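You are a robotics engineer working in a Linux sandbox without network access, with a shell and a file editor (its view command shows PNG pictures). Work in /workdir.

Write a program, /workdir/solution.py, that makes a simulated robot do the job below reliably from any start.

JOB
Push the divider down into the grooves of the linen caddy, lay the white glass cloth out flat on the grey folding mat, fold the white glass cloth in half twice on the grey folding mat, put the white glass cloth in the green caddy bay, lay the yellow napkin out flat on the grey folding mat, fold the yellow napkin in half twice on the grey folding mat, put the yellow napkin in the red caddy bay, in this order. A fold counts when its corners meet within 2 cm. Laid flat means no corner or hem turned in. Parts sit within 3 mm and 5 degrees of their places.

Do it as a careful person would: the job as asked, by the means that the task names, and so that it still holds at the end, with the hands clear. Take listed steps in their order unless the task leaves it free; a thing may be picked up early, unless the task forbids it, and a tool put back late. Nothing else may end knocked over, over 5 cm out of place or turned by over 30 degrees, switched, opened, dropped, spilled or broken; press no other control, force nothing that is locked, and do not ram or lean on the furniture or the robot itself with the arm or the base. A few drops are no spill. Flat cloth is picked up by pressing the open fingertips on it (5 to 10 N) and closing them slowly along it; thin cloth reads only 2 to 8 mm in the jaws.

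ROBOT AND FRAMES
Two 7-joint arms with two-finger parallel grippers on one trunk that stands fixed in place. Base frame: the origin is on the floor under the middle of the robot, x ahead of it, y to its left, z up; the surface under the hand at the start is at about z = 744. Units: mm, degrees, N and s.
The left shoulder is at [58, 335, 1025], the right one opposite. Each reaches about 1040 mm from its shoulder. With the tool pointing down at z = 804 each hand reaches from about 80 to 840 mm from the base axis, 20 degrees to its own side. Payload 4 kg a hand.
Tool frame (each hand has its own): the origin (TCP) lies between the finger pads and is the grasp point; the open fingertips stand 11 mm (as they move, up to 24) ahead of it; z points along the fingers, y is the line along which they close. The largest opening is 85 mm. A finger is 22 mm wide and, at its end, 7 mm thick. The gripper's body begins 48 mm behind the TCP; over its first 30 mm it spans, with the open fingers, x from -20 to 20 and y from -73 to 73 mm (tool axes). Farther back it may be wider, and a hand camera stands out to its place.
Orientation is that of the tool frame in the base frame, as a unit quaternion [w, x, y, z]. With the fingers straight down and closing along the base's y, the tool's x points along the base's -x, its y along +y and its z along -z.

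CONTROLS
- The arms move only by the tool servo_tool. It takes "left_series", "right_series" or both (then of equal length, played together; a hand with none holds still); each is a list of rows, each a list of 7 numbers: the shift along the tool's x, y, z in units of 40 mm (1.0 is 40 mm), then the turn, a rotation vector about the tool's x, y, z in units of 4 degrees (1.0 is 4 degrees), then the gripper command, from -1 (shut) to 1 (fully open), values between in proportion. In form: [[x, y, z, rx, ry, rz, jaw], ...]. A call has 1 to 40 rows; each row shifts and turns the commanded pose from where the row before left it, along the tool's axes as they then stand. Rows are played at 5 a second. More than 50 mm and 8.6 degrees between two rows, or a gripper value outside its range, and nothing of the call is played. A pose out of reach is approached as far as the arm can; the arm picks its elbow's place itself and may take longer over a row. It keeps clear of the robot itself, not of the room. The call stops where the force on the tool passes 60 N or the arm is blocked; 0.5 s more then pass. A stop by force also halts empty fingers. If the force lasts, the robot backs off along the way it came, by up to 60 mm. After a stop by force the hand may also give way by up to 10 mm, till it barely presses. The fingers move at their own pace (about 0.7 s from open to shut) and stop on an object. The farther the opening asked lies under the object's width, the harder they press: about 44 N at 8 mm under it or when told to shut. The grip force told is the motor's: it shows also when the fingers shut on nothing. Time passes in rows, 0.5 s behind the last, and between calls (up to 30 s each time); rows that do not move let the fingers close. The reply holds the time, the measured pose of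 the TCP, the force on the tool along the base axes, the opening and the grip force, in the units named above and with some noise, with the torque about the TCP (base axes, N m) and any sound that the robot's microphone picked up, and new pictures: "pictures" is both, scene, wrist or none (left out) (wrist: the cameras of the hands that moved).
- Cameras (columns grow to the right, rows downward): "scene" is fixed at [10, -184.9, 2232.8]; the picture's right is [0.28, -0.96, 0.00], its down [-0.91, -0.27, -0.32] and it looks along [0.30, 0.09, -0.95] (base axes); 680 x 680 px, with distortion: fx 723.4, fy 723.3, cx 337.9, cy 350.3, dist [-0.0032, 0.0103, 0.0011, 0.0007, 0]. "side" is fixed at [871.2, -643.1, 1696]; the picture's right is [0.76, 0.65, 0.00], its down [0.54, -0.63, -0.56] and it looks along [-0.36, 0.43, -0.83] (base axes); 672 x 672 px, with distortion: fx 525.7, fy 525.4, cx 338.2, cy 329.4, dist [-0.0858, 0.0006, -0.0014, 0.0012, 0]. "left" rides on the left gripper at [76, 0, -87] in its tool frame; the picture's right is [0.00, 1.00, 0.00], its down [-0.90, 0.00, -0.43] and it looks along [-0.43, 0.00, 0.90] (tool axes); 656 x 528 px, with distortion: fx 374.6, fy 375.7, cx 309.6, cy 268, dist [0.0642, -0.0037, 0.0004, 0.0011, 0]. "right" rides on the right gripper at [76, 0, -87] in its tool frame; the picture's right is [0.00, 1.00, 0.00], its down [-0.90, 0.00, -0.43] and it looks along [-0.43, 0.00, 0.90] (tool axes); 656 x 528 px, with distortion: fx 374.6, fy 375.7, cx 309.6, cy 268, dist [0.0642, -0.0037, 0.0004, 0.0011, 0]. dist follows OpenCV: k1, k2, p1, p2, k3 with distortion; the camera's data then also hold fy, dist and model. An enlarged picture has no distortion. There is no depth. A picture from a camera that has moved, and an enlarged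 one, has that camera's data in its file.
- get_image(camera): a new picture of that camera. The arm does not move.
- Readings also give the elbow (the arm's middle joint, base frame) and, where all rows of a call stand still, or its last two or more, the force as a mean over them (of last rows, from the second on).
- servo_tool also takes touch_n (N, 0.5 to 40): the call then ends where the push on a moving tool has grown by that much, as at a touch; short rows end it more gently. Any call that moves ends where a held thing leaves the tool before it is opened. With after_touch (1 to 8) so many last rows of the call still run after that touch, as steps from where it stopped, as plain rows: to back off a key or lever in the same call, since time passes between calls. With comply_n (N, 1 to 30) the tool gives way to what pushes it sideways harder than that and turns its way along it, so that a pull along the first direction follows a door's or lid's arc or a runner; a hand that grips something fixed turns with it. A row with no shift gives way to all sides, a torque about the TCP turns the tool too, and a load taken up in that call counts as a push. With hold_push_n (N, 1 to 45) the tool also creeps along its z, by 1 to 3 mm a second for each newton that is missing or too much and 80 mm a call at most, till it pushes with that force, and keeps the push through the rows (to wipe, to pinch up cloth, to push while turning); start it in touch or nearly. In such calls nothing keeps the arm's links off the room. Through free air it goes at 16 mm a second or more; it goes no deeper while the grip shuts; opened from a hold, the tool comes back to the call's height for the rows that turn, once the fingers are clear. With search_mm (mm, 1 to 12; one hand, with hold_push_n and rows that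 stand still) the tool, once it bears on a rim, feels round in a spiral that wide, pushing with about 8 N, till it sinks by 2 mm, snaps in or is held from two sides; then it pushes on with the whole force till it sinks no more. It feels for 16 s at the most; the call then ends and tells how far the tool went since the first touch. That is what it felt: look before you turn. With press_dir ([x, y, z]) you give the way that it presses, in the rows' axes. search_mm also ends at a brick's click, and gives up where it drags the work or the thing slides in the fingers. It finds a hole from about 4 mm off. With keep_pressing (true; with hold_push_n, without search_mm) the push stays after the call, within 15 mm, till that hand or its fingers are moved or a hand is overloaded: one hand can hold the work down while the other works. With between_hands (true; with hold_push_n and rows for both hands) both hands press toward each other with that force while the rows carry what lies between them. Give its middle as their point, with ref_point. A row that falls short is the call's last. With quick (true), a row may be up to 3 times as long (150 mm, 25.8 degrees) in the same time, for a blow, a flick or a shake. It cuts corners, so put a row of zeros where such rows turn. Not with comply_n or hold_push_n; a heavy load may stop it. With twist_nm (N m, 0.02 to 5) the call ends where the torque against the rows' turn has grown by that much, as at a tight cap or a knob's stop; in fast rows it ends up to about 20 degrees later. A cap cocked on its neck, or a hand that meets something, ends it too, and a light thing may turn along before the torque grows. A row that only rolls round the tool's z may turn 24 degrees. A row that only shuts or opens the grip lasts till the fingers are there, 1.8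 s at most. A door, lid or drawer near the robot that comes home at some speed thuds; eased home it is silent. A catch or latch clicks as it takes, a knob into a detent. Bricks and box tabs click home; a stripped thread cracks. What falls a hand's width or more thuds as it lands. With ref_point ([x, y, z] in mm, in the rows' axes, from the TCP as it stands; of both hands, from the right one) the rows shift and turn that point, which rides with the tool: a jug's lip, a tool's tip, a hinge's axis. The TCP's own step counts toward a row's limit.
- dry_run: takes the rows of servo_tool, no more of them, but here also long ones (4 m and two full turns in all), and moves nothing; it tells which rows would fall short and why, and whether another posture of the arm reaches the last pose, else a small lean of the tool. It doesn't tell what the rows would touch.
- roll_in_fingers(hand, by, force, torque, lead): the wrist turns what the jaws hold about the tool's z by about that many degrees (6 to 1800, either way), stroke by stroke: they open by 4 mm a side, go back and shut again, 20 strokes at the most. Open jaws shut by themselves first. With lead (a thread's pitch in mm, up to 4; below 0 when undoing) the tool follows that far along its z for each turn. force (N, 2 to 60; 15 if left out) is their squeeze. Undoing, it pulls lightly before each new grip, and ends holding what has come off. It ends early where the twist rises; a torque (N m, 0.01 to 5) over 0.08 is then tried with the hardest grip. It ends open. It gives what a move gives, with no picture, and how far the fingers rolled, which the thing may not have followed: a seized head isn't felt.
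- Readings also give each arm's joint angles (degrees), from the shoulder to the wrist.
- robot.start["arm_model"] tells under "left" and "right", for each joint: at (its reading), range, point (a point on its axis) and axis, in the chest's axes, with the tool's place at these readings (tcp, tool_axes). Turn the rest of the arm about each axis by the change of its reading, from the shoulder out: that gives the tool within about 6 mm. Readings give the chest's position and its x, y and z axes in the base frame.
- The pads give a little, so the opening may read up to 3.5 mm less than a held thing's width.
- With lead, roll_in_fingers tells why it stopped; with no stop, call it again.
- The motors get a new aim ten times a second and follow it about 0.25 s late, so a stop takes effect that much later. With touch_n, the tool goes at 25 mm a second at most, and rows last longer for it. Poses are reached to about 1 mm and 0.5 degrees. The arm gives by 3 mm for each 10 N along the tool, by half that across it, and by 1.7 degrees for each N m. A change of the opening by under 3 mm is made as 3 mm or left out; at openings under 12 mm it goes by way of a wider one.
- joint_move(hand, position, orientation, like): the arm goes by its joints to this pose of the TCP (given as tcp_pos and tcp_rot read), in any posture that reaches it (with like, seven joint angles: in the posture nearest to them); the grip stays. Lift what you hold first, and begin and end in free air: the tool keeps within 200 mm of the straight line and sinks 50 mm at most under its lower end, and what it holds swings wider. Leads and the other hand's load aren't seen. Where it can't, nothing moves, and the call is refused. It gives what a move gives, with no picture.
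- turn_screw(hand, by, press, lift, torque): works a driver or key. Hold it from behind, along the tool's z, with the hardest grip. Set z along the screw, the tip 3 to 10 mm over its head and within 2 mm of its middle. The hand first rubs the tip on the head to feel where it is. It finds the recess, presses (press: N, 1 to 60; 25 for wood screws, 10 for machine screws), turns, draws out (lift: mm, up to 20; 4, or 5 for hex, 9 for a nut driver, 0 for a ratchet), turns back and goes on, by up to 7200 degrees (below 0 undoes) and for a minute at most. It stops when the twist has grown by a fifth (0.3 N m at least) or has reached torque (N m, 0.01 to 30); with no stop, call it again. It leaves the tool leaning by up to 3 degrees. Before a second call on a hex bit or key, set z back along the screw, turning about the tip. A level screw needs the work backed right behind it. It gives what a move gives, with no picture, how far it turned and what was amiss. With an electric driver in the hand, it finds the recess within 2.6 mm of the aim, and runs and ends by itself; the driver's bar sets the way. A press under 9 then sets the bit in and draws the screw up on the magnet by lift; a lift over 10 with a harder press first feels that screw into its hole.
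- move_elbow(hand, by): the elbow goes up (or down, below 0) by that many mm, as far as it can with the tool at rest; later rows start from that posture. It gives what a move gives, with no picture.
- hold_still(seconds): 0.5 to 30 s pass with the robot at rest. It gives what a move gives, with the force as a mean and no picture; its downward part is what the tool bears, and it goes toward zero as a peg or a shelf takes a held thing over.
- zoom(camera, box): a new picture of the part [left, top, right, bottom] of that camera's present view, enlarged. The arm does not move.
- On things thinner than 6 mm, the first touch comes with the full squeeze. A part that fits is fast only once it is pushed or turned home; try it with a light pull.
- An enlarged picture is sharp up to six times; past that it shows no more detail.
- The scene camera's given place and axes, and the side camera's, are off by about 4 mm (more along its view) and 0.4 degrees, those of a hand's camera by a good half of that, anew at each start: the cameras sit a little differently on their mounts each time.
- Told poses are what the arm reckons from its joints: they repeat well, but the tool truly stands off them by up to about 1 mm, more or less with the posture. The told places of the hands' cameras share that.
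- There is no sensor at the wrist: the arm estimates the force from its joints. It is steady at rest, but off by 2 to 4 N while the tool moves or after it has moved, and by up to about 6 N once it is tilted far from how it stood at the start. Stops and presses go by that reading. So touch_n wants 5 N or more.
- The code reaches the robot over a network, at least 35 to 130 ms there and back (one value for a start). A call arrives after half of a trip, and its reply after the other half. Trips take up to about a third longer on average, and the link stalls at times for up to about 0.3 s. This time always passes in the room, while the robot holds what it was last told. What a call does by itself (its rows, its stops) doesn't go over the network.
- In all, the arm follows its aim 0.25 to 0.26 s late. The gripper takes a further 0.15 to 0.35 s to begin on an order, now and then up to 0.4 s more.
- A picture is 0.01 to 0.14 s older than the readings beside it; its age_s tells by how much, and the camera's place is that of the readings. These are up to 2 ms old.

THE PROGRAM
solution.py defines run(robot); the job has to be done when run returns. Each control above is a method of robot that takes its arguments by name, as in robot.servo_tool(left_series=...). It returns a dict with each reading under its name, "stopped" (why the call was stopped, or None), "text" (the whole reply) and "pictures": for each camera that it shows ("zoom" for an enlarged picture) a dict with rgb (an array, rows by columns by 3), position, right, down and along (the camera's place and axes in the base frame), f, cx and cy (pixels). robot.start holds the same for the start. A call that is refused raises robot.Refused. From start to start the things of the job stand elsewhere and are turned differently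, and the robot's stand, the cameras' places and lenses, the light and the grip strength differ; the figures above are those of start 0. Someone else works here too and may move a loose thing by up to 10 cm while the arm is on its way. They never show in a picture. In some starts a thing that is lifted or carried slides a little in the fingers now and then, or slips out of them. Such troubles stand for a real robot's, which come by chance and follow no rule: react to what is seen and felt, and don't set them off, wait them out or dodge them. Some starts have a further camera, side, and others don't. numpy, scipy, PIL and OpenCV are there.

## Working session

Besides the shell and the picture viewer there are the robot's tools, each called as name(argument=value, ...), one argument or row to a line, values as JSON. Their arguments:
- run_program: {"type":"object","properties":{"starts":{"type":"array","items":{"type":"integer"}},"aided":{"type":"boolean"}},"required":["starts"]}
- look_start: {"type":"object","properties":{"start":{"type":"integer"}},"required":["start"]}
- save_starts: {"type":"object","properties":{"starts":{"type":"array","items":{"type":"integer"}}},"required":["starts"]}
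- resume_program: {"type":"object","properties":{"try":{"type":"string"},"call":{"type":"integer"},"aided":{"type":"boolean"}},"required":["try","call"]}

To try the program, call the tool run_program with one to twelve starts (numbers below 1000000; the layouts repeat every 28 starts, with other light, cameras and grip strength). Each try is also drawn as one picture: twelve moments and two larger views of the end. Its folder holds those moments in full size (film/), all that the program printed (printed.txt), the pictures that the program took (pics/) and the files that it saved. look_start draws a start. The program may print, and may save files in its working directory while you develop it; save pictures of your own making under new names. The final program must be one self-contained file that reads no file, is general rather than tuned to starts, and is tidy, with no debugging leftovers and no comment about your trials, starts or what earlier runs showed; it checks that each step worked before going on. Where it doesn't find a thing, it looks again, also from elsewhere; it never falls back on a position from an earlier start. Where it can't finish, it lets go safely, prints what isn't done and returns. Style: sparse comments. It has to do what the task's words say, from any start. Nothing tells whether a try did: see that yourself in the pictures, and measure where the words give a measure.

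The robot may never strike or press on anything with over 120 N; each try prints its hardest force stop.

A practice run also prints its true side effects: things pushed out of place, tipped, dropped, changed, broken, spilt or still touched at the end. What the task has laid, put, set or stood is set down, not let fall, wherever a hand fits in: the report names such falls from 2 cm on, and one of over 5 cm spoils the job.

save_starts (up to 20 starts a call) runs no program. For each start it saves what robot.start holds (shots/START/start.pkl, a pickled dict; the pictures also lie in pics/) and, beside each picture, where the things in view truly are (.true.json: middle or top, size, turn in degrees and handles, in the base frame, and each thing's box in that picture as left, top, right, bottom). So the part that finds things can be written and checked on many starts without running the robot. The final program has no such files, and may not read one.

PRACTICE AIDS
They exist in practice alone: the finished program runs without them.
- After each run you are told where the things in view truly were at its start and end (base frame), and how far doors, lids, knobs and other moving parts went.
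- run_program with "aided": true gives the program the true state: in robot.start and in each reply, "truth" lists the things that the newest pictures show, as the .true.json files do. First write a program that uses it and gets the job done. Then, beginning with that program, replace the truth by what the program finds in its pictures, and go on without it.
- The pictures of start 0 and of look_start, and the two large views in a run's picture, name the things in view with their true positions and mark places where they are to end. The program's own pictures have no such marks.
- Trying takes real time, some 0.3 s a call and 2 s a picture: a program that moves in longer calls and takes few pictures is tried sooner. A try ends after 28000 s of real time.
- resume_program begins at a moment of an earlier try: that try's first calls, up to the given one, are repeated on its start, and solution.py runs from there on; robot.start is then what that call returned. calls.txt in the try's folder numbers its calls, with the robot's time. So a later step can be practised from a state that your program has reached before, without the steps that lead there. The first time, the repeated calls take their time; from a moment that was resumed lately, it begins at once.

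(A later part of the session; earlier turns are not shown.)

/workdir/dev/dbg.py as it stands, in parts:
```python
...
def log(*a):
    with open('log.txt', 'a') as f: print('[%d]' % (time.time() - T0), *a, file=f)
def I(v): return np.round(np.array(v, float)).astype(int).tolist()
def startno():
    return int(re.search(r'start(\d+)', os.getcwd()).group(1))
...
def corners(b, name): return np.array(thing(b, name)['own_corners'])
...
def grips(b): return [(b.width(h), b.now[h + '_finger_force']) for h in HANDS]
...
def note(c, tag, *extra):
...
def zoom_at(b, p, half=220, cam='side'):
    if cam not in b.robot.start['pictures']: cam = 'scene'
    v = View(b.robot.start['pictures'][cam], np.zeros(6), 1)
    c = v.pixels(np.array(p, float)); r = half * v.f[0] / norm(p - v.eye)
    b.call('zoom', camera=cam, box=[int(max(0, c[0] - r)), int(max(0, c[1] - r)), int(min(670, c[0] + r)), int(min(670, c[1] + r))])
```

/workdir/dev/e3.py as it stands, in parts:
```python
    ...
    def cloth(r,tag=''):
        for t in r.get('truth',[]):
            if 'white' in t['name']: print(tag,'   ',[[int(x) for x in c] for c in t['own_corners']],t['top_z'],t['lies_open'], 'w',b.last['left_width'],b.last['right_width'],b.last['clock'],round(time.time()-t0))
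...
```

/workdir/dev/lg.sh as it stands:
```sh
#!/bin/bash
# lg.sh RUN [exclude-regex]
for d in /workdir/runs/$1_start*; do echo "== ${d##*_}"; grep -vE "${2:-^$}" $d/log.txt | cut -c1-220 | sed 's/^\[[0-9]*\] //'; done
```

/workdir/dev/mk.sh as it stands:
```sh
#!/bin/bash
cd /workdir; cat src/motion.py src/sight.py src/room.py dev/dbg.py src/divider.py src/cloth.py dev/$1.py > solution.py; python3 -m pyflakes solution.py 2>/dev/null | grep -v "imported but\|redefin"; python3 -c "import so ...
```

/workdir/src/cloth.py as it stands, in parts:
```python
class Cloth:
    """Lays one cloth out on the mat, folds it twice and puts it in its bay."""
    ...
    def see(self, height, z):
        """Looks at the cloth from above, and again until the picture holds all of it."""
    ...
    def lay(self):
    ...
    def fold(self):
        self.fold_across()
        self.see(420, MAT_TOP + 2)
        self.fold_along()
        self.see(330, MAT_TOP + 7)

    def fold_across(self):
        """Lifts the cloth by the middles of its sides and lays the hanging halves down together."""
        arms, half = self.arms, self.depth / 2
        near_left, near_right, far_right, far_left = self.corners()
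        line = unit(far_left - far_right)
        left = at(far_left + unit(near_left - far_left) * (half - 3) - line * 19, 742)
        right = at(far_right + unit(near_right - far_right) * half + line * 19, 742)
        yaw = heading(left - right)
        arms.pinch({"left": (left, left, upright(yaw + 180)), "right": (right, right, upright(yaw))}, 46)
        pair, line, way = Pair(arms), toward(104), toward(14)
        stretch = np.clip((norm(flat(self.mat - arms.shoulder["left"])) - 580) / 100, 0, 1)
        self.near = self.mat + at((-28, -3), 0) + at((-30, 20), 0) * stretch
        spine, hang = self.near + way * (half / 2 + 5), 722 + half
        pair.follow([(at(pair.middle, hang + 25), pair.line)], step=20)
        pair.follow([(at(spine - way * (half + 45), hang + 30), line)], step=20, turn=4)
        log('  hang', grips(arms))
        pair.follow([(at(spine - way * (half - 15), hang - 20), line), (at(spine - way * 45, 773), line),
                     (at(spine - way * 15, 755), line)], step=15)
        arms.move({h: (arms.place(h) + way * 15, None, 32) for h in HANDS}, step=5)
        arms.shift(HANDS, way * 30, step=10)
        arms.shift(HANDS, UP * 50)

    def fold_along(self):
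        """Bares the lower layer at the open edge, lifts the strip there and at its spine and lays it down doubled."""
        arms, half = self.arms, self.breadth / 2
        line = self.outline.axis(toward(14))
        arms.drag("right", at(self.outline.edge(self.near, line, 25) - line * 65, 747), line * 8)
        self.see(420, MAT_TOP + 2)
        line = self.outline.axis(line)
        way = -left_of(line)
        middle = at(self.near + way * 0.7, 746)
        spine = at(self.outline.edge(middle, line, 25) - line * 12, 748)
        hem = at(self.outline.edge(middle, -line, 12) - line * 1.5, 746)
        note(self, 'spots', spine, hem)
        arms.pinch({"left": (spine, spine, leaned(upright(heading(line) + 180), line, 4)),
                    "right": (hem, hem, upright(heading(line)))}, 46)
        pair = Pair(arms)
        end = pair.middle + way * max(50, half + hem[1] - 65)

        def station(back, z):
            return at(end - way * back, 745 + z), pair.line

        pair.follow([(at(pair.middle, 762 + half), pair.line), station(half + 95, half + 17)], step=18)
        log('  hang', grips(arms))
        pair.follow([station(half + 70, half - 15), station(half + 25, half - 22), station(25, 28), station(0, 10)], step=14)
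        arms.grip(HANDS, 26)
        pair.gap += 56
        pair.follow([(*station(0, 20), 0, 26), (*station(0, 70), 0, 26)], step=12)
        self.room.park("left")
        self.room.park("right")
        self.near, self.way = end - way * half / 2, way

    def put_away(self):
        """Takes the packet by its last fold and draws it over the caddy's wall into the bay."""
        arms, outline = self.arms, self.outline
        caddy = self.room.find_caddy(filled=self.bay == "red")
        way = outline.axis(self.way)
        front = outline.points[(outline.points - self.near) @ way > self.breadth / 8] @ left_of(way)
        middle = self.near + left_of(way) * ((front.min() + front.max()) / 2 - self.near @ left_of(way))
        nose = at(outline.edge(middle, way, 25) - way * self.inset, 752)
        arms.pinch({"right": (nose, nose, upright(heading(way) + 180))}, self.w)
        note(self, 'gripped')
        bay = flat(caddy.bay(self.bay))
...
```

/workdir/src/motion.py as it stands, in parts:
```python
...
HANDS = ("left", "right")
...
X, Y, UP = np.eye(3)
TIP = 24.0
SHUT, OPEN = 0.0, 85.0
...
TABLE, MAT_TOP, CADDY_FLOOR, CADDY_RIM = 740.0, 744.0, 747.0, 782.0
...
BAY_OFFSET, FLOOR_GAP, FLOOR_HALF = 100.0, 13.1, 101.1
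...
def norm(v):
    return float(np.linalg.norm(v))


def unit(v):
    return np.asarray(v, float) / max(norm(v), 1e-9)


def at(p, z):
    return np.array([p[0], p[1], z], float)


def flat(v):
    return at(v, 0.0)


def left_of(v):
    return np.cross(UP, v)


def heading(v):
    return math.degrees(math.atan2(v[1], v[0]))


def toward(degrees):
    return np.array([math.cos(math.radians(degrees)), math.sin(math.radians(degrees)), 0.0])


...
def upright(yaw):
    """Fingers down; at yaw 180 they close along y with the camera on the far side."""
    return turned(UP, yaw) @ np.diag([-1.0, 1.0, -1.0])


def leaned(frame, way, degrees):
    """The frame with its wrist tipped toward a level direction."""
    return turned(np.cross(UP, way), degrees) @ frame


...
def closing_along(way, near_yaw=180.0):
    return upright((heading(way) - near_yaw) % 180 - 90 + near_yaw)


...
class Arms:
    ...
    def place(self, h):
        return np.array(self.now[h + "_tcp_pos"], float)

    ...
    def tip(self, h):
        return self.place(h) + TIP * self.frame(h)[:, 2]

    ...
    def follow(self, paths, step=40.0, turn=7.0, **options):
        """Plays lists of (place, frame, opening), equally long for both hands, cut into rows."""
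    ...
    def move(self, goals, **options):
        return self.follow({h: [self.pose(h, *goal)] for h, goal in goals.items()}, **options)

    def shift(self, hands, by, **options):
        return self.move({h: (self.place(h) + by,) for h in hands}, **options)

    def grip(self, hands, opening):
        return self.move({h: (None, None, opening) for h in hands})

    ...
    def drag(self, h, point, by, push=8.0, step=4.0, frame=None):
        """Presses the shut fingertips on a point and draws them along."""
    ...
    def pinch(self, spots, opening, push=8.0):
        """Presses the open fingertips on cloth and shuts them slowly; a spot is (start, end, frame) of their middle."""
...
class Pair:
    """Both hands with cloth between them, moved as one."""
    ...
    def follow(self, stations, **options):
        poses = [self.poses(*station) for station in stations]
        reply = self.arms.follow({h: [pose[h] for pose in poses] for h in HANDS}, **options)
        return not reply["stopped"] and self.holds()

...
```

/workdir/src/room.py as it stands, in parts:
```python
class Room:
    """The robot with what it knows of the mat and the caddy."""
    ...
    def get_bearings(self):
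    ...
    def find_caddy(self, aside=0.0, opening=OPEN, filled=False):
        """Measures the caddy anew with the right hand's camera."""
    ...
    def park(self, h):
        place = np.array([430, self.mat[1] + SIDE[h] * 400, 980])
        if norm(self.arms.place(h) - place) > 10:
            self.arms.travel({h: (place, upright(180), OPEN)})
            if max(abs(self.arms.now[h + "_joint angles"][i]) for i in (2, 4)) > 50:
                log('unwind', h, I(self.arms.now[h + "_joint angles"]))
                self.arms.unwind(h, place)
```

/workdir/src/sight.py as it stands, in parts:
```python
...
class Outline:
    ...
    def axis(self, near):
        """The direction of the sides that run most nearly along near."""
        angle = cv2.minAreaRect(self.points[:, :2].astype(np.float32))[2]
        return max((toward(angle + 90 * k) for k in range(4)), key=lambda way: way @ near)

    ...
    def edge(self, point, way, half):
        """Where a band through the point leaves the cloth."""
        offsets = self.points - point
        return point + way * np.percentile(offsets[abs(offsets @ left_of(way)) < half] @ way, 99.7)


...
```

```bash
cd /workdir; for r in 036 028; do dev/lg.sh $r 'deck|close|err|hang \[|down|^  +\[|edge' | grep -E "==|FOLD|slid|pinch|VARIANT" | cut -c1-150; done; cat dev/e30.py
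```

```text
== start11
  pinch [(2.7, 6.5, 742), (2.7, 5.6, 742)] 758.0
FOLD1 L [3, 16] R [8, 15] [278, 154, 741] [639, 152, 741] 760.0
  pinch [(4.1, 27.1, 743), (2.7, 26.8, 747)] 771.0
FOLD2 a [-1, -10, 8, 4] b [0, 9, 3, -12] spread 24 [745, 749, 745, 746] 768.0 0.28
== start123
  pinch [(3.6, 4.6, 742), (2.8, 7.5, 742)] 758.0
FOLD1 L [3, 17] R [4, 14] [279, 154, 741] [638, 153, 741] 758.0
  pinch [(4.0, 27.3, 743), (2.4, 8.4, 747)] 767.0
FOLD2 a [1, -12, 9, 3] b [1, 8, 9, -17] spread 29 [745, 748, 745, 746] 775.0 0.28
== start151
  pinch [(3.2, 4.3, 742), (2.7, 4.7, 741)] 758.0
FOLD1 L [2, 14] R [5, 14] [278, 153, 741] [640, 154, 741] 759.0
slid L [6, 2] R [1, 1] [277, 153, 741] [638, 154, 741] 767.0
  pinch [(6.0, 10.6, 743), (3.6, 21.7, 747)] 772.0
FOLD2 a [-6, 1, 5, 0] b [12, -1, -1, -11] spread 24 [745, 749, 745, 745] 766.0 0.28
== start39
  pinch [(2.7, 10.6, 741), (2.3, 23.3, 742)] 758.0
FOLD1 L [4, 16] R [7, 14] [279, 152, 741] [639, 153, 741] 760.0
slid L [5, -1] R [4, -1] [277, 152, 741] [638, 153, 741] 774.0
  pinch [(8.4, 17.0, 745), (8.4, 22.3, 748)] 772.0
FOLD2 a [-14, 3, 8, 3] b [29, -10, -19, 0] spread 51 [746, 749, 746, 745] 763.0 0.3
== start67
  pinch [(3.1, 4.5, 742), (2.8, 9.8, 742)] 758.0
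FOLD1 L [3, 14] R [6, 14] [277, 150, 741] [638, 154, 741] 760.0
  pinch [(4.3, 11.0, 743), (2.5, 6.2, 747)] 772.0
FOLD2 a [-2, -11, 10, 3] b [0, 10, -8, -3] spread 28 [745, 746, 748, 746] 778.0 0.28
== start95
  pinch [(3.1, 5.8, 741), (2.9, 11.7, 741)] 758.0
FOLD1 L [4, 14] R [7, 14] [277, 149, 741] [638, 154, 741] 760.0
slid L [6, 3] R [6, 2] [274, 148, 741] [634, 155, 741] 765.0
  pinch [(4.8, 23.2, 742), (3.6, 12.4, 747)] 782.0
FOLD2 a [-6, 2, 7, -3] b [11, -2, -4, -5] spread 20 [745, 750, 747, 746] 775.0 0.28
== start11
  pinch [(3.2, 5.3, 742), (2.7, 5.6, 741)] 758.0
FOLD1 46 gaps [8, -12, 0] [6, -7, -2] sides [361, 9, 356, 14] 760.0 0.54
  pinch [(2.4, 11.8, 747), (4.3, 5.4, 748)] 774.0
FOLD2 a [-1, -7, 51, -44] b [95, 89, -99, -86] spread 201 [745, 747, 745, 745] 778.0 0.37
== start123
  pinch [(2.8, 11.0, 742), (2.8, 10.1, 742)] 758.0
FOLD1 46 gaps [9, -10, 0] [7, -8, -2] sides [362, 11, 359, 13] 760.0 0.54
  pinch [(2.4, 7.7, 747), (4.0, 26.8, 748)] 766.0
FOLD2 a [1, -12, 7, 5] b [5, 1, 1, -7] spread 20 [746, 750, 747, 746] 768.0 0.28
== start151
  pinch [(2.7, 5.7, 742), (3.6, 3.1, 742)] 758.0
FOLD1 46 gaps [8, -9, 0] [6, -8, -2] sides [361, 10, 360, 12] 759.0 0.54
  pinch [(2.4, 22.4, 748), (2.7, 9.3, 745)] 787.0
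FOLD2 a [-3, -28, 16, 15] b [12, -7, -1, -4] spread 45 [745, 750, 746, 745] 779.0 0.27
== start39
  pinch [(3.0, 4.7, 741), (3.0, 3.4, 742)] 758.0
FOLD1 46 gaps [8, -9, 0] [6, -8, -2] sides [361, 10, 360, 12] 759.0 0.54
  pinch [(2.3, 7.4, 747), (3.0, 3.8, 746)] 781.0
FOLD2 a [-12, -8, 13, 7] b [12, -4, -1, -7] spread 28 [745, 750, 745, 745] 768.0 0.29
== start67
  pinch [(2.8, 9.5, 742), (2.8, 9.5, 742)] 758.0
FOLD1 46 gaps [7, -11, 0] [6, -5, -1] sides [361, 8, 355, 13] 761.0 0.54
  pinch [(4.0, 5.4, 747), (4.0, 8.3, 748)] 765.0
FOLD2 a [-9, -6, 11, 4] b [14, -4, -1, -9] spread 27 [745, 751, 745, 745] 773.0 0.29
== start95
  pinch [(2.9, 16.0, 742), (2.4, 15.7, 741)] 758.0
FOLD1 46 gaps [2, -16, 0] [8, -10, -2] sides [362, 13, 357, 16] 759.0 0.54
  pinch [(2.4, 7.9, 747), (2.9, 7.7, 745)] 781.0
FOLD2 a [-16, -5, 14, 7] b [20, -8, -9, -2] spread 42 [745, 750, 745, 745] 771.0 0.29

def run(robot):
    b = Arms(robot); k = startno() // 28 % 6; name = 'white'
    mat = np.array(thing(b, 'mat')['top'])
    b.unwind()
    fold1x(b, name, mat, 280, 56)
    C = corners(b, name); v = unit(flat(C[0] + C[3] - C[1] - C[2])); u = np.cross(UP, v)
    if k % 2:
        l = ((C[0] - C[3]) @ v + (C[1] - C[2]) @ v) / 2
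        slide(b, {'left': (C[0] - v * 40 - u * 55, -v * l * 1.3), 'right': (C[1] + v * 40 - u * 55, -v * l * 1.3)})
        gaps(b, name, 'slid'); C = corners(b, name)
    look(b, mat + Y * 100)
    c = at(C.mean(0), 742); top = at((C[0] + C[1]) / 2, 742) - u * 7
    E = c + u * ((top - c) @ u - [12, 12, 4, 4, 4, 4][k]); S = c - u * (132 - 20) - v * 4 + UP * 6
    log('  E', I(E - mat))
    fl = leaned(upright(heading(u) + 180), u, 3); fr = leaned(upright(heading(-u) + 180), -u, 6)
    pinch_any(b, {'left': (E, E, fl, 46), 'right': (S, S, fr, 46)}, 8, pics=True)
    b.call('get_image', camera='left')
    v, u = drape2(b, name, mat - Y * 60 - X * 20, heading(u), 30, -1)
    report2(b, name, 'FOLD2', v, -u)
    look(b, mat)
```

```bash
cd /workdir; dev/lg.sh 046 | grep -E "==|SPREAD|slide" | grep -vE "gripped|gate|down" | cut -c1-110
```

```text
== start12
white see a [2, -15, 5, 8] b [-6, -6, 10, 1] SPREAD 25 at [-98, 88, 2] 781.0 0.28 t 245
  slide [0, 5] moved [[-1, 4], [0, 3], [1, 3], [0, 1]]
white see a [1, -15, 6, 7] b [-4, -8, 10, 2] SPREAD 27 at [-101, 88, 2] 779.0 0.28 t 264
  slide [-19, 0] moved [[-17, 5], [-3, 1], [-1, 0], [0, 0]]
white see a [-11, -9, 10, 10] b [-1, -9, 9, 1] SPREAD 26 at [-101, 82, 4] 777.0 0.28 t 276
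white see a [-34, -15, 25, 25] b [22, -7, -4, -10] SPREAD 67 at [-102, -287, 6] 780.0 0.27 t 315
yellow see a [2, -3, -1, 2] b [7, -2, -7, 3] SPREAD 14 at [-111, 68, 1] 764.0 0.27 t 476
  slide [0, -10] moved [[10, -11], [3, -5], [1, 0], [0, 0]]
yellow see a [8, -6, -3, 1] b [0, 2, -3, 2] SPREAD 14 at [-108, 72, 2] 762.0 0.27 t 495
  slide [-17, 0] moved [[-10, 6], [0, 0], [0, 0], [0, 0]]
yellow see a [1, -4, -1, 4] b [4, 0, -5, 0] SPREAD 9 at [-109, 69, 2] 767.0 0.26 t 507
yellow see a [-39, 1, 16, 22] b [7, 2, -5, -3] SPREAD 62 at [94, -315, 4] 772.0 0.28 t 545
== start14
white see a [0, -4, 1, 3] b [6, 0, -3, -2] SPREAD 9 at [-135, 110, 3] 767.0 0.27 t 232
white see a [-43, 6, 17, 19] b [33, -7, -12, -15] SPREAD 79 at [-147, -289, 7] 781.0 0.29 t 276
yellow see a [2, -1, 1, -2] b [1, -15, -4, 18] SPREAD 33 at [-143, 74, 1] 774.0 0.28 t 421
  slide [0, -17] moved [[19, -27], [20, -29], [7, -11], [0, 1]]
yellow see a [10, -12, -4, 6] b [-10, 3, 1, 6] SPREAD 26 at [-130, 89, 1] 772.0 0.27 t 440
  slide [0, 6] moved [[-1, 8], [-2, 6], [-1, 3], [0, -1]]
yellow see a [10, -12, -3, 5] b [-6, -2, 1, 8] SPREAD 22 at [-134, 87, 1] 771.0 0.28 t 451
  slide [-20, 0] moved [[-13, 2], [-4, 0], [-1, 0], [0, 1]]
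yellow see a [2, -7, 0, 5] b [-5, -2, 0, 7] SPREAD 15 at [-133, 83, 2] 772.0 0.27 t 463
yellow see a [-20, -7, 12, 16] b [9, -4, -7, 2] SPREAD 37 at [51, -304, 5] 773.0 0.28 t 501
== start16
white see a [8, -9, -1, 2] b [7, -1, -5, -1] SPREAD 19 at [-92, 44, 2] 767.0 0.27 t 181
  slide [0, -7] moved [[3, -7], [1, -1], [0, 0], [0, 0]]
white see a [10, -10, -2, 1] b [2, 1, -3, 0] SPREAD 20 at [-91, 45, 2] 768.0 0.27 t 200
  slide [-20, 0] moved [[-13, 4], [-7, 0], [-3, 0], [1, 0]]
white see a [2, -3, 1, 0] b [6, 0, -4, -1] SPREAD 10 at [-90, 39, 3] 766.0 0.27 t 212
  slide [0, -5] moved [[6, -2], [1, 0], [0, 0], [-1, 0]]
white see a [7, -6, 0, -1] b [4, 1, -4, -1] SPREAD 13 at [-90, 41, 3] 764.0 0.27 t 224
white see a [-28, 5, 11, 13] b [27, -4, -10, -14] SPREAD 58 at [-112, -289, 5] 774.0 0.28 t 261
yellow see a [13, -18, 0, 5] b [5, -10, -7, 12] SPREAD 34 at [-87, 48, 1] 780.0 0.28 t 413
  slide [0, -16] moved [[11, -13], [9, -15], [0, 0], [0, 0]]
yellow see a [19, -23, -5, 9] b [-1, -3, 0, 4] SPREAD 42 at [-82, 55, 1] 781.0 0.27 t 432
  slide [-20, 0] moved [[-12, 7], [0, 0], [0, 0], [0, 0]]
yellow see a [10, -20, -2, 12] b [4, -5, -1, 3] SPREAD 33 at [-83, 52, 1] 781.0 0.27 t 444
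  slide [0, -7] moved [[11, -7], [1, -2], [0, 0], [0, 0]]
yellow see a [18, -23, -5, 10] b [-1, -3, 1, 2] SPREAD 41 at [-81, 55, 1] 781.0 0.27 t 456
yellow see a [-16, -45, 22, 40] b [20, 5, -12, -12] SPREAD 87 at [73, -325, 4] 776.0 0.29 t 491
== start18
white see a [9, -34, 12, 13] b [3, -23, 7, 13] SPREAD 59 at [-79, 38, 2] 770.0 0.27 t 187
  slide [0, -15] moved [[8, -18], [10, -17], [8, -16], [3, -3]]
white see a [10, -38, 13, 16] b [-1, -12, 4, 9] SPREAD 58 at [-67, 47, 2] 769.0 0.28 t 207
  slide [0, -7] moved [[5, -7], [3, -7], [3, -5], [0, 0]]
white see a [12, -41, 13, 16] b [-3, -8, 4, 7] SPREAD 59 at [-63, 51, 2] 769.0 0.28 t 218
  slide [-20, 0] moved [[-13, -1], [-9, 0], [-10, 0], [-8, 0]]
white see a [9, -39, 13, 17] b [-4, -8, 5, 7] SPREAD 58 at [-61, 41, 3] 771.0 0.27 t 231
white see a [-6, -31, 19, 18] b [9, 19, -15, -13] SPREAD 74 at [-26, -271, 26] 793.0 0.27 t 260
yellow see a [3, -1, -2, 1] b [-17, -2, 13, 6] SPREAD 31 at [-97, 49, 2] 785.0 0.26 t 417
  slide [0, 14] moved [[-2, 14], [-2, 5], [0, 0], [0, 0]]
yellow see a [2, -1, -1, 0] b [-8, -6, 8, 6] SPREAD 17 at [-101, 47, 2] 784.0 0.27 t 436
yellow see a [-11, -4, 7, 8] b [-11, -7, 22, -4] SPREAD 38 at [-6, -482, 7] 787.0 0.25 t 474
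== start3
white see a [-1, -21, 11, 12] b [-4, -3, 12, -6] SPREAD 36 at [-112, 106, 5] 786.0 0.26 t 201
white see a [-1, -21, 11, 12] b [-4, -3, 12, -6] SPREAD 36 at [-112, 106, 5] 786.0 0.26 t 202
  slide [0, 9] moved [[1, 9], [1, 8], [1, 5], [-7, 3]]
white see a [0, -27, 13, 14] b [-1, -6, 11, -4] SPREAD 43 at [-118, 104, 2] 789.0 0.27 t 222
  slide [-20, 0] moved [[-16, 2], [-3, 1], [-1, 0], [0, 0]]
white see a [-11, -22, 17, 16] b [0, -7, 11, -5] SPREAD 42 at [-117, 99, 4] 786.0 0.27 t 235
  slide [-14, 0] moved [[-13, 3], [-6, 1], [0, 0], [-1, 0]]
white see a [-18, -18, 22, 15] b [3, -8, 9, -5] SPREAD 43 at [-118, 94, 4] 787.0 0.27 t 247
white see a [-31, -4, 18, 18] b [11, -3, 3, -11] SPREAD 53 at [99, -291, 10] 789.0 0.29 t 288
yellow see a [5, -3, -2, -1] b [9, -15, 1, 5] SPREAD 25 at [-116, 85, 2] 771.0 0.26 t 484
yellow see a [5, -3, -2, -1] b [9, -15, 1, 5] SPREAD 25 at [-116, 85, 2] 771.0 0.26 t 485
  slide [0, -14] moved [[5, -9], [4, -7], [1, -2], [0, 0]]
yellow see a [8, -5, -3, 1] b [4, -10, 4, 3] SPREAD 21 at [-112, 88, 2] 768.0 0.26 t 506
  slide [0, -7] moved [[5, -7], [3, -7], [3, -6], [0, 0]]
yellow see a [10, -8, -3, 1] b [2, -5, 3, 1] SPREAD 20 at [-108, 91, 3] 766.0 0.26 t 517
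  slide [-20, 0] moved [[-14, 6], [-4, 0], [-3, 1], [0, 0]]
yellow see a [1, -3, -1, 2] b [6, -7, 2, -1] SPREAD 17 at [-108, 86, 4] 767.0 0.27 t 530
yellow see a [-40, 4, 17, 19] b [27, -11, -8, -8] SPREAD 69 at [-116, -278, 5] 774.0 0.28 t 570
== start6
white see a [16, -20, 3, 0] b [-20, 11, 9, 0] SPREAD 47 at [-81, 108, 2] 776.0 0.27 t 332
  slide [0, 22] moved [[-2, 23], [-2, 6], [0, 0], [-1, 1]]
white see a [15, -19, 5, 0] b [-4, 5, 1, -1] SPREAD 35 at [-89, 106, 2] 775.0 0.26 t 351
  slide [0, 6] moved [[0, 5], [0, 3], [0, 1], [1, -1]]
white see a [15, -19, 5, -1] b [-1, 2, 0, 0] SPREAD 33 at [-91, 105, 2] 775.0 0.27 t 363
  slide [-20, 0] moved [[-17, 3], [-17, 2], [-17, 2], [-17, 1]]
white see a [15, -19, 5, -1] b [0, 1, 0, 0] SPREAD 34 at [-89, 88, 2] 774.0 0.26 t 375
white see a [1, -13, 11, 2] b [2, 1, -2, -1] SPREAD 25 at [-49, -261, 8] 774.0 0.26 t 405
yellow see a [1, -2, 2, -1] b [0, 3, 5, -9] SPREAD 15 at [-116, 66, 3] 769.0 0.27 t 540
  slide [0, 8] moved [[-3, 8], [0, 0], [0, 0], [0, 0]]
yellow see a [-1, -1, 2, 0] b [6, 1, 3, -11] SPREAD 18 at [-117, 64, 2] 769.0 0.27 t 559
yellow see a [-47, 4, 24, 20] b [18, 0, -3, -15] SPREAD 75 at [-35, -490, 6] 779.0 0.28 t 598
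```

```bash
cd /workdir; for r in 029 030 031 033; do echo "#### $r"; dev/lg.sh $r | grep -E "==|FOLD2|slid|VARIANT|hang s" | cut -c1-130; done; sed -n 1,40p dev/e25.py
```

```text
#### 029
== start11
slid L [2, 13] R [4, 11] [450, -287, 745] [367, 58, 745] 758.0
FOLD2 a [-12, -23, 14, 21] b [78, 65, -104, -39] spread 184 [745, 745, 745, 745] 785.0 0.35
== start123
slid L [5, 8] R [2, 11] [448, -290, 745] [365, 59, 745] 759.0
FOLD2 a [7, -9, 0, 3] b [5, 2, 2, -8] spread 17 [747, 745, 747, 748] 779.0 0.26
== start151
slid L [2, 8] R [2, 15] [451, -293, 745] [364, 58, 745] 763.0
FOLD2 a [8, -11, 2, 1] b [1, 7, 4, -12] spread 23 [746, 745, 745, 747] 779.0 0.27
== start39
slid L [4, 7] R [3, 11] [449, -290, 745] [364, 60, 745] 761.0
FOLD2 a [5, -5, 1, -1] b [7, -5, -3, 1] spread 17 [748, 745, 747, 747] 770.0 0.26
== start67
slid L [4, 8] R [2, 12] [450, -289, 745] [367, 61, 745] 760.0
FOLD2 a [7, -15, 2, 7] b [4, -2, -20, 18] spread 39 [746, 745, 745, 745] 776.0 0.28
== start95
slid L [4, 10] R [3, 11] [451, -288, 745] [368, 60, 745] 759.0
FOLD2 a [4, -5, 1, 0] b [9, -5, -6, 2] spread 17 [747, 745, 747, 747] 765.0 0.28
#### 030
== start11
slid L [4, 9] R [2, 12] [451, -288, 745] [370, 62, 745] 760.0
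FOLD2 a [-3, 5, 7, -9] b [0, -5, 5, 0] spread 17 [749, 745, 747, 748] 785.0 0.27
== start123
slid L [5, 9] R [2, 12] [449, -290, 745] [367, 60, 745] 760.0
FOLD2 a [-6, 0, -17, 22] b [24, 19, -27, -16] spread 52 [746, 745, 745, 762] 794.0 0.26
== start151
slid L [-1, 12] R [3, 13] [449, -291, 745] [365, 57, 745] 760.0
FOLD2 a [16, -19, 2, 0] b [-7, 7, 0, 0] spread 37 [745, 745, 745, 747] 776.0 0.27
== start39
slid L [5, 10] R [3, 10] [446, -288, 745] [366, 59, 745] 758.0
FOLD2 a [15, -23, 3, 4] b [-13, 12, 7, -6] spread 46 [745, 745, 745, 746] 776.0 0.27
== start67
slid L [4, 8] R [3, 11] [449, -289, 745] [366, 61, 745] 761.0
FOLD2 a [8, -5, 6, -9] b [-7, 11, -4, 0] spread 22 [748, 745, 747, 748] 784.0 0.25
== start95
slid L [3, 9] R [2, 13] [451, -289, 745] [367, 61, 745] 761.0
FOLD2 a [9, -8, 9, -10] b [4, -2, -7, 5] spread 23 [745, 745, 745, 747] 775.0 0.26
#### 031
== start11
slid L [9, 6] R [-7, 4] [450, -290, 745] [367, 60, 745] 760.0
FOLD2 a [4, -4, 1, -1] b [12, -8, -7, 2] spread 21 [747, 745, 747, 747] 770.0 0.27
== start123
slid L [4, 7] R [-16, 5] [448, -290, 745] [367, 60, 745] 762.0
FOLD2 a [34, -30, -10, 5] b [-43, -16, -1, 60] spread 109 [767, 745, 745, 745] 780.0 0.31
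== start151
slid L [1, 9] R [-15, 4] [452, -289, 745] [367, 59, 745] 762.0
FOLD2 a [6, -5, 0, -2] b [-6, -13, 12, 7] spread 26 [749, 745, 745, 747] 777.0 0.28
== start39
slid L [9, 6] R [-6, 6] [450, -292, 745] [364, 59, 745] 760.0
FOLD2 a [2, -3, 1, 0] b [14, -15, -3, 4] spread 30 [746, 745, 746, 746] 770.0 0.27
== start67
slid L [8, 6] R [-10, 5] [451, -290, 745] [366, 60, 745] 760.0
FOLD2 a [3, -4, 2, -2] b [8, -9, -1, 1] spread 18 [748, 745, 747, 748] 773.0 0.26
== start95
slid L [8, 6] R [-9, 6] [452, -289, 745] [369, 62, 745] 761.0
FOLD2 a [3, -2, 1, -2] b [14, -19, -3, 7] spread 34 [745, 745, 745, 745] 772.0 0.28
#### 033
== start11
slid L [4, 10] R [3, 12] [447, -290, 745] [365, 59, 745] 760.0
hang s [-57, -15, -17, -53] b [66, 48, 43, 58] z [34, 42, 26, 33] [(2.4, 8.6), (2.4, 6.3)]
FOLD2 a [2, -3, 2, -1] b [13, -13, -4, 4] spread 27 [747, 745, 747, 747] 771.0 0.27
== start123
slid L [5, 9] R [3, 12] [449, -290, 745] [365, 60, 745] 760.0
hang s [-47, -22, -23, -44] b [50, 57, 45, 58] z [26, 47, 26, 31] [(2.4, 9.4), (2.4, 7.7)]
FOLD2 a [11, -13, 1, 1] b [-6, 8, 0, -2] spread 27 [747, 745, 747, 748] 779.0 0.27
== start151
slid L [5, 9] R [3, 11] [450, -291, 745] [366, 59, 745] 760.0
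hang s [-57, -4, 2, -29] b [8, 4, 43, 32] z [30, 28, 29, 32] [(2.4, 6.6), (2.7, 3.2)]
FOLD2 a [14, -15, 1, 0] b [-13, -11, 17, 6] spread 32 [745, 745, 745, 747] 774.0 0.27
== start39
slid L [5, 8] R [3, 12] [445, -288, 745] [367, 64, 745] 760.0
hang s [-54, -14, -16, -51] b [11, 14, 28, 38] z [20, 43, 30, 31] [(2.3, 8.8), (2.7, 2.9)]
FOLD2 a [15, -11, -4, 0] b [-5, -11, -1, 17] spread 29 [745, 745, 746, 745] 773.0 0.29
== start67
slid L [4, 7] R [3, 12] [451, -290, 745] [367, 62, 745] 760.0
hang s [-49, -20, -22, -46] b [63, 34, 39, 52] z [32, 32, 25, 31] [(2.5, 4.2), (2.5, 8.0)]
FOLD2 a [4, -6, 1, 1] b [9, -4, -4, -1] spread 16 [747, 745, 746, 748] 771.0 0.26
== start95
slid L [4, 11] R [2, 12] [452, -289, 745] [371, 59, 745] 759.0
hang s [-41, -9, -12, -40] b [64, 43, 48, 60] z [30, 32, 26, 30] [(2.4, 4.3), (2.4, 16.2)]
FOLD2 a [6, -8, 1, 1] b [11, -6, -9, 4] spread 21 [745, 745, 746, 746] 770.0 0.27

def grab3(b, name, mat, over, sinset, w=46, F=8):
    C = corners(b, name); v = unit(flat(C[2] - C[3])); u = np.cross(UP, v)
    Q = outline(b, mat, 746); c = at((C[2] + C[3]) / 2, 746); l = (C[2] + C[3] - C[0] - C[1]) @ v / 2
    t = (Q[abs((Q - c) @ v) < 25] - c) @ u; lo, hi = np.percentile(t, 0.3), t.max()
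    E = c + u * lo - v * l / 2
    f0 = upright(heading(-u) + 180); fl = leaned(upright(heading(u) + 180), u, 4)
    b.travel({'right': (E + UP * 18 - ahead(w) * f0[:, 2], f0, w)}, 830); b.call('get_image', camera='right')
    e = edge_seen(b, E, u, v) / 2; log('  edge corr', e, 'width', round(hi - lo), 'l', round(l)); E = E + u * e
    S = c + u * (hi + e - sinset) - v * 5
    p = E + u * (over - 11)
    pinch_any(b, {'left': (S + UP * 2, S + UP * 2, fl, w), 'right': (p, p, f0, w)}, F)
    return v, u

def carry(b, name, mat, out, u, bay, mode, H=62):
    B = np.array(thing(b, bay)['top']); d = toward(thing(b, 'linen')['yaw']); d = d * np.sign(d @ out)
    Q = outline(b, mat, 755); c = Q.mean(0)
    front = Q[(Q - c) @ out > 45]; t = (front - c) @ u
    mid = c + u * (t.min() + t.max()) / 2
    edge = mid + out * ((Q[abs((Q - mid) @ u) < 11] - mid) @ out).max()
    f0 = closing_along(out)
    b.move({'right': (at(edge, 900) + out * 150, f0), 'left': aim(b, 'left', at(edge, 760), toward(25), 230, 40)}); b.call('get_image', camera='left')
    b.move({'left': aim(b, 'left', at(edge, 760), toward(50), 330, 35)})
    if mode == 'pin':
        inside, roll = 20, 5; w = inside + 8; f = leaned(f0, out, roll)
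        pinch_any(b, {'right': (at(edge, 747) - out * (inside - w / 2) + UP * w / 2 * math.sin(math.radians(roll)), at(edge, 747) - out * inside, f, w)}, 8)
    else:
        inside, roll = 27, 12; w = inside + 7; f = leaned(f0, out, roll)
        pinch_any(b, {'right': (at(edge, 746) - out * (inside - w / 2) + UP * w / 2 * math.sin(math.radians(roll)), at(edge, 746) - out * 10, f, w)}, 6)
    report2(b, name, '  gripped', out, u); b.call('get_image', camera='left')
    t0 = flat(b.tip('right')); t1 = flat(B) - d * 150; L = norm(t1 - t0)
    def over(p, way, z, a): g = leaned(closing_along(way), way, a); return {'right': (at(p, z) - TIP * g[:, 2], g, SHUT)}
    seq = []
    for s in np.linspace(0, 1, 11)[1:]:
        p = (2*s**3-3*s*s+1) * t0 + (s**3-2*s*s+s) * L * out + (3*s*s-2*s**3) * t1 + (s**3-s*s) * L * d
        dp = (6*s*s-6*s) * t0 + (3*s*s-4*s+1) * L * out + (6*s-6*s*s) * t1 + (3*s*s-2*s) * L * d
        way = unit(unit(dp) + out * (1 - s) + d * s)
        seq.append(over(p, way, 755 + (H - 10) * s, 0))
    play(b, seq, step=15); u1 = np.cross(UP, d); report2(b, name, '  drag', d, u1)
    r = play(b, [over(B - d * 30, d, 745 + H, 0), over(B + d * 55, d, 790, 0), over(B + d * 70, d, 762, 0)], step=15)
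```

```bash
cd /workdir; cat dev/sub.py; python3 - <<'E'
import re
s=open('src/cloth.py').read()
a=s.index('    def fold_along(self):'); 
new='''    def fold_along(self):
        """Bares the lower layer at the open edge, lifts the strip there and at its spine and lays it down doubled."""
        arms, half = self.arms, self.breadth / 2
        line = self.outline.axis(toward(14))
        way = -left_of(line)
        middle = at(self.near + way * 0.7, 746)
        arms.drag("right", at(self.outline.edge(middle, line, 25) - line * 90 - way * 8, 747), line * 8 + way * self.skew, frame=upright(heading(line) + 90))
        self.see(420, MAT_TOP + 2)
        spine = at(self.outline.edge(middle, line, 25) - line * self.s_inset, 748)
        hem = at(self.outline.edge(middle, -line, 12) - line * 1.5, 746)
        if self.e_lean:
            hem = hem + line * 15.5 + UP * 2.3
        note(self, 'spots', spine, hem)
        arms.pinch({"left": (spine, spine, leaned(upright(heading(line) + 180), line, 4)),
                    "right": (hem, hem, leaned(upright(heading(line)), -line, self.e_lean))}, 46)
        pair = Pair(arms)
        end = pair.middle + way * max(50, half + hem[1] - 65)

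        def station(back, z):
            return at(end - way * back, 745 + z), pair.line

        pair.follow([(at(pair.middle, 762 + half), pair.line), station(half + 95, half + 17)], step=18)
        hang_note(self, way)
        pair.follow([station(half + 70, half - 15), station(half + 25, half - 22), station(25, 28), station(0, 10)], step=14)
        self.way = way; note(self, 'draped')
        arms.grip(HANDS, 26)
        pair.gap += 56
        pair.follow([(*station(0, 20), 0, 26), (*station(0, 70), 0, 26)], step=12)
        self.room.park("left")
        self.room.park("right")
        self.near, self.way = end - way * half / 2, way

    def put_away(self):
        """Takes the packet by its last fold and draws it over the caddy's wall into the bay."""
        arms, outline = self.arms, self.outline
        caddy = self.room.find_caddy(filled=self.bay == "red")
        way = outline.axis(self.way)
        front = outline.points[(outline.points - self.near) @ way > self.breadth / 8] @ left_of(way)
        middle = self.near + left_of(way) * ((front.min() + front.max()) / 2 - self.near @ left_of(way))
        nose = at(outline.edge(middle, way, 11), 747)
        inside, w, roll, slip = self.scoop
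        arms.pinch({"right": (nose - way * (inside - w / 2) + UP * w / 2 * math.sin(math.radians(roll)), nose - way * (inside - slip),
                              leaned(closing_along(way), way, roll))}, w)
        note(self, 'gripped')
        bay = flat(caddy.bay(self.bay))
        into = min((-caddy.line, caddy.line, caddy.to_green, -caddy.to_green), key=lambda way: way[1])
        beyond = (bay - caddy.middle) @ into > BAY_OFFSET / 2

        def over(p, way, z):
            return at(p, z + TIP), closing_along(way), SHUT

        start, gate = flat(arms.tip("right")), bay - into * (150 + 2 * BAY_OFFSET * beyond)
        length = norm(gate - start)
        curve = interpolate.CubicHermiteSpline((0, 1), (start, gate), (way * length, into * length))
        arms.follow({"right": [over(curve(s), unit(curve(s, 1)) + way * (1 - s) + into * s, 755 + 52 * s)
                               for s in np.linspace(0.1, 1, 10)]}, step=15)
        self.way = into; note(self, 'gate')
        end = min(self.breadth / 4 - 18, 64 if abs(into @ caddy.to_green) > 0.5 else 74)
        route = [(-240, 807), (-140, 838), (-60, 838)] if beyond else [(-30, 807)]
        arms.follow({"right": [over(bay + into * along, into, z) for along, z in route + [(end - 15, 790), (end, 762)]]}, step=15)
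        note(self, 'down')
        log('  down', grips(arms))
        arms.move({"right": (arms.place("right") + into * 4 + UP * 2, None, 26)}, step=3)
        arms.shift(["right"], UP * 80)
        self.near, self.way = bay, into
        self.see(330, CADDY_FLOOR + 7)
'''
s=s[:a]+new
s=s.replace('(half - 3) - line * 19','(half - 6) - line * 19').replace('* half + line * 19','* (half + 2) + line * 19')
open('src/cloth.py','w').write(s)
open('dev/dbg.py','a').write('''
def hang_note(c, way, tag='hang'):
    b = c.arms; C = corners(b, c.colour); m = (b.tip('left') + b.tip('right')) / 2; u = left_of(way)
    log(' ', tag, 's', I((C - m) @ way), 'b', I((C - m) @ -u), 'z', I(C[:, 2] - 745), grips(b))
    zoom_at(b, m - UP * 80, 150)
''')
open('dev/e41.py','w').write('''
def run(robot):
    room = Room(robot); room.get_bearings(); n = [12, 14, 16, 18, 3, 6].index(startno() % 28)
    for k, args in enumerate((('white', 280, 360, 'green'), ('yellow', 302, 299, 'red'))):
        c = Cloth(room, *args); v = (n + k) % 3
        c.skew = (11, 6)[k]; c.s_inset = (12, -1, 12)[v]; c.e_lean = (0, 0, 12)[v]
        c.scoop = [(22, 30, 8, 0), (26, 34, 10, 6)][(n // 3 + k) % 2]
        log('VARIANT', c.colour, c.skew, c.s_inset, c.e_lean, c.scoop)
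        try:
            c.lay(); c.fold(); c.put_away()
        except Trouble as t: log('TROUBLE', t); return
''')
E
dev/mk.sh e41
```

```text
def sub(p, pairs):
    s=open(p).read()
    for a,b in pairs:
        if isinstance(a,tuple):
            i=s.index(a[0]); j=s.index(a[1],i) if a[1] else len(s); s=s[:i]+b+s[j:]
        else:
            assert a in s,a; s=s.replace(a,b)
    open(p,'w').write(s)
```

run_program(
  starts=[12,14,16,18,3,6],
  aided=true,
)

```text
start 12: the program ran to its end; ended at 417 s after 146 calls; force stops 0; side effects: none; picture: runs/047_start12/film.png
truly, at the start (base frame, mm): linen caddy middle [592.0, -418.0, 761.0], turned -91.0 degrees; divider middle [741.0, -45.0, 781.0], turned -90.0 degrees; white glass cloth middle [478.0, 343.0, 741.0], its own corners [[307.0, 504.0, 732.0], [364.0, 149.0, 745.0], [642.0, 185.0, 743.0], [582.0, 542.0, 741.0]], 100% lying open; grey folding mat top [535.0, -45.0, 744.0], turned -90.0 degrees; green caddy bay top [492.0, -417.0, 747.0], turned -91.0 degrees; yellow napkin middle [744.0, 315.0, 741.0], its own corners [[668.0, 523.0, 741.0], [542.0, 248.0, 741.0], [815.0, 116.0, 741.0], [941.0, 391.0, 742.0]], 100% lying open; red caddy bay top [692.0, -419.0, 747.0], turned -91.0 degrees; slotted rest middle [741.0, -45.0, 752.0], turned -90.0 degrees
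truly, at the end (base frame, mm): linen caddy middle [592.0, -418.0, 761.0], turned -91.0 degrees; divider middle [741.0, -45.0, 781.0], turned -90.0 degrees; white glass cloth middle [496.0, -408.0, 753.0], its own corners [[433.0, -330.0, 755.0], [438.0, -330.0, 748.0], [424.0, -317.0, 749.0], [438.0, -317.0, 751.0]], 27% lying open; grey folding mat top [535.0, -45.0, 744.0], turned -90.0 degrees; green caddy bay top [492.0, -417.0, 747.0], turned -91.0 degrees; yellow napkin middle [687.0, -428.0, 751.0], its own corners [[606.0, -378.0, 751.0], [614.0, -343.0, 748.0], [614.0, -349.0, 749.0], [616.0, -375.0, 750.0]], 27% lying open; red caddy bay top [692.0, -419.0, 747.0], turned -91.0 degrees; leaflet middle [912.0, -310.0, 873.0], turned -91.0 degrees; slotted rest middle [741.0, -45.0, 752.0], turned -90.0 degrees

start 14: the program ran to its end; ended at 397 s after 145 calls; force stops 0; side effects: none; picture: runs/047_start14/film.png
truly, at the start (base frame, mm): linen caddy middle [601.0, -518.0, 761.0], turned -89.0 degrees; divider middle [796.0, -82.0, 781.0], turned -90.0 degrees; white glass cloth middle [525.0, 227.0, 741.0], its own corners [[379.0, 413.0, 741.0], [382.0, 52.0, 741.0], [662.0, 46.0, 746.0], [659.0, 407.0, 742.0]], 100% lying open; grey folding mat top [585.0, -145.0, 744.0], turned -90.0 degrees; green caddy bay top [501.0, -521.0, 747.0], turned -89.0 degrees; yellow napkin middle [767.0, 269.0, 740.0], its own corners [[592.0, 405.0, 741.0], [630.0, 105.0, 741.0], [932.0, 138.0, 741.0], [893.0, 438.0, 742.0]], 100% lying open; red caddy bay top [701.0, -516.0, 747.0], turned -89.0 degrees; slotted rest middle [796.0, -82.0, 752.0], turned -90.0 degrees
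truly, at the end (base frame, mm): linen caddy middle [601.0, -518.0, 761.0], turned -89.0 degrees; divider middle [796.0, -82.0, 781.0], turned -90.0 degrees; white glass cloth middle [497.0, -524.0, 752.0], its own corners [[406.0, -459.0, 758.0], [444.0, -448.0, 748.0], [426.0, -447.0, 748.0], [413.0, -447.0, 748.0]], 28% lying open; grey folding mat top [585.0, -145.0, 744.0], turned -90.0 degrees; green caddy bay top [501.0, -521.0, 747.0], turned -89.0 degrees; yellow napkin middle [702.0, -521.0, 750.0], its own corners [[630.0, -456.0, 750.0], [625.0, -445.0, 748.0], [625.0, -447.0, 749.0], [641.0, -453.0, 750.0]], 28% lying open; red caddy bay top [701.0, -516.0, 747.0], turned -89.0 degrees; leaflet middle [926.0, -496.0, 873.0], turned -88.0 degrees

start 16: the program ran to its end; ended at 403 s after 135 calls; force stops 0; side effects: none; picture: runs/047_start16/film.png
truly, at the start (base frame, mm): linen caddy middle [524.0, -381.0, 761.0], turned -95.0 degrees; divider middle [694.0, -80.0, 781.0], turned -91.0 degrees; white glass cloth middle [455.0, 419.0, 741.0], its own corners [[321.0, 614.0, 741.0], [301.0, 254.0, 741.0], [580.0, 229.0, 743.0], [600.0, 590.0, 741.0]], 100% lying open; grey folding mat top [485.0, 5.0, 744.0], turned -90.0 degrees; green caddy bay top [425.0, -372.0, 747.0], turned -95.0 degrees; yellow napkin middle [679.0, 360.0, 741.0], its own corners [[569.0, 553.0, 741.0], [491.0, 261.0, 741.0], [782.0, 176.0, 741.0], [861.0, 468.0, 742.0]], 100% lying open; red caddy bay top [624.0, -391.0, 747.0], turned -95.0 degrees; slotted rest middle [694.0, -80.0, 752.0], turned -91.0 degrees; leaflet middle [864.0, -266.0, 873.0], turned -90.0 degrees
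truly, at the end (base frame, mm): linen caddy middle [524.0, -381.0, 761.0], turned -95.0 degrees; divider middle [694.0, -80.0, 781.0], turned -91.0 degrees; white glass cloth middle [424.0, -362.0, 753.0], its own corners [[361.0, -274.0, 753.0], [381.0, -279.0, 748.0], [374.0, -263.0, 750.0], [370.0, -263.0, 753.0]], 27% lying open; grey folding mat top [485.0, 5.0, 744.0], turned -90.0 degrees; green caddy bay top [425.0, -372.0, 747.0], turned -95.0 degrees; yellow napkin middle [620.0, -388.0, 750.0], its own corners [[548.0, -329.0, 751.0], [548.0, -306.0, 748.0], [549.0, -305.0, 748.0], [558.0, -321.0, 750.0]], 28% lying open; red caddy bay top [624.0, -391.0, 747.0], turned -95.0 degrees; leaflet middle [864.0, -266.0, 873.0], turned -90.0 degrees; slotted rest middle [694.0, -80.0, 752.0], turned -91.0 degrees

start 18: the program ran to its end; ended at 410 s after 140 calls; force stops 0; side effects: none; picture: runs/047_start18/film.png
truly, at the start (base frame, mm): linen caddy middle [624.0, -434.0, 761.0], turned -173.0 degrees; divider middle [817.0, 83.0, 781.0], turned -85.0 degrees; white glass cloth middle [531.0, 399.0, 741.0], its own corners [[443.0, 619.0, 741.0], [355.0, 273.0, 716.0], [611.0, 186.0, 746.0], [710.0, 534.0, 741.0]], 100% lying open; grey folding mat top [585.0, 5.0, 744.0], turned -90.0 degrees; green caddy bay top [613.0, -335.0, 747.0], turned -173.0 degrees; yellow napkin middle [797.0, 333.0, 741.0], its own corners [[679.0, 521.0, 741.0], [613.0, 225.0, 742.0], [908.0, 153.0, 741.0], [974.0, 448.0, 742.0]], 100% lying open; red caddy bay top [635.0, -533.0, 747.0], turned -173.0 degrees; slotted rest middle [817.0, 83.0, 752.0], turned -85.0 degrees
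truly, at the end (base frame, mm): linen caddy middle [624.0, -434.0, 761.0], turned -173.0 degrees; divider middle [817.0, 83.0, 781.0], turned -85.0 degrees; white glass cloth middle [612.0, -322.0, 752.0], its own corners [[535.0, -253.0, 761.0], [537.0, -253.0, 748.0], [540.0, -248.0, 768.0], [548.0, -247.0, 773.0]], 27% lying open; grey folding mat top [585.0, 5.0, 744.0], turned -90.0 degrees; green caddy bay top [613.0, -335.0, 747.0], turned -173.0 degrees; yellow napkin middle [636.0, -531.0, 753.0], its own corners [[565.0, -483.0, 752.0], [563.0, -463.0, 748.0], [533.0, -492.0, 748.0], [563.0, -460.0, 748.0]], 28% lying open; red caddy bay top [635.0, -533.0, 747.0], turned -173.0 degrees; leaflet middle [919.0, -381.0, 873.0], turned -86.0 degrees

start 3: the program ran to its end; ended at 458 s after 161 calls; force stops 0; side effects: none; picture: runs/047_start3/film.png
truly, at the start (base frame, mm): linen caddy middle [620.0, -468.0, 761.0], turned 78.0 degrees; divider middle [817.0, -36.0, 781.0], turned -87.0 degrees; white glass cloth middle [540.0, 294.0, 741.0], its own corners [[382.0, 471.0, 741.0], [408.0, 111.0, 747.0], [688.0, 123.0, 746.0], [662.0, 483.0, 741.0]], 100% lying open; grey folding mat top [585.0, -95.0, 744.0], turned -90.0 degrees; green caddy bay top [718.0, -489.0, 747.0], turned 78.0 degrees; yellow napkin middle [787.0, 273.0, 741.0], its own corners [[588.0, 372.0, 741.0], [686.0, 86.0, 746.0], [975.0, 178.0, 741.0], [877.0, 464.0, 742.0]], 100% lying open; red caddy bay top [522.0, -448.0, 747.0], turned 78.0 degrees
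truly, at the end (base frame, mm): linen caddy middle [620.0, -468.0, 761.0], turned 78.0 degrees; divider middle [817.0, -36.0, 781.0], turned -87.0 degrees; white glass cloth middle [718.0, -492.0, 751.0], its own corners [[662.0, -394.0, 750.0], [676.0, -400.0, 748.0], [681.0, -396.0, 749.0], [678.0, -394.0, 750.0]], 28% lying open; grey folding mat top [585.0, -95.0, 744.0], turned -90.0 degrees; green caddy bay top [718.0, -489.0, 747.0], turned 78.0 degrees; yellow napkin middle [528.0, -454.0, 751.0], its own corners [[459.0, -365.0, 751.0], [489.0, -374.0, 747.0], [488.0, -368.0, 748.0], [471.0, -362.0, 748.0]], 28% lying open; red caddy bay top [522.0, -448.0, 747.0], turned 78.0 degrees

start 6: the program ran to its end; ended at 379 s after 135 calls; force stops 0; side effects: none; picture: runs/047_start6/film.png
truly, at the start (base frame, mm): linen caddy middle [518.0, -532.0, 761.0], turned -173.0 degrees; divider middle [746.0, -59.0, 781.0], turned -74.0 degrees; white glass cloth middle [455.0, 252.0, 742.0], its own corners [[302.0, 433.0, 741.0], [318.0, 72.0, 745.0], [599.0, 76.0, 746.0], [582.0, 437.0, 742.0]], 100% lying open; grey folding mat top [485.0, -95.0, 744.0], turned -90.0 degrees; green caddy bay top [506.0, -433.0, 747.0], turned -173.0 degrees; yellow napkin middle [701.0, 295.0, 740.0], its own corners [[557.0, 464.0, 741.0], [533.0, 163.0, 741.0], [835.0, 133.0, 741.0], [859.0, 435.0, 742.0]], 100% lying open; red caddy bay top [530.0, -631.0, 747.0], turned -173.0 degrees; leaflet middle [790.0, -409.0, 873.0], turned -87.0 degrees
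truly, at the end (base frame, mm): linen caddy middle [518.0, -532.0, 761.0], turned -173.0 degrees; divider middle [746.0, -59.0, 781.0], turned -74.0 degrees; white glass cloth middle [508.0, -427.0, 751.0], its own corners [[440.0, -355.0, 753.0], [419.0, -357.0, 748.0], [426.0, -348.0, 762.0], [457.0, -348.0, 758.0]], 29% lying open; grey folding mat top [485.0, -95.0, 744.0], turned -90.0 degrees; green caddy bay top [506.0, -433.0, 747.0], turned -173.0 degrees; yellow napkin middle [529.0, -621.0, 750.0], its own corners [[438.0, -569.0, 751.0], [451.0, -566.0, 748.0], [458.0, -550.0, 747.0], [453.0, -551.0, 748.0]], 28% lying open; red caddy bay top [530.0, -631.0, 747.0], turned -173.0 degrees; leaflet middle [790.0, -409.0, 873.0], turned -87.0 degrees
```

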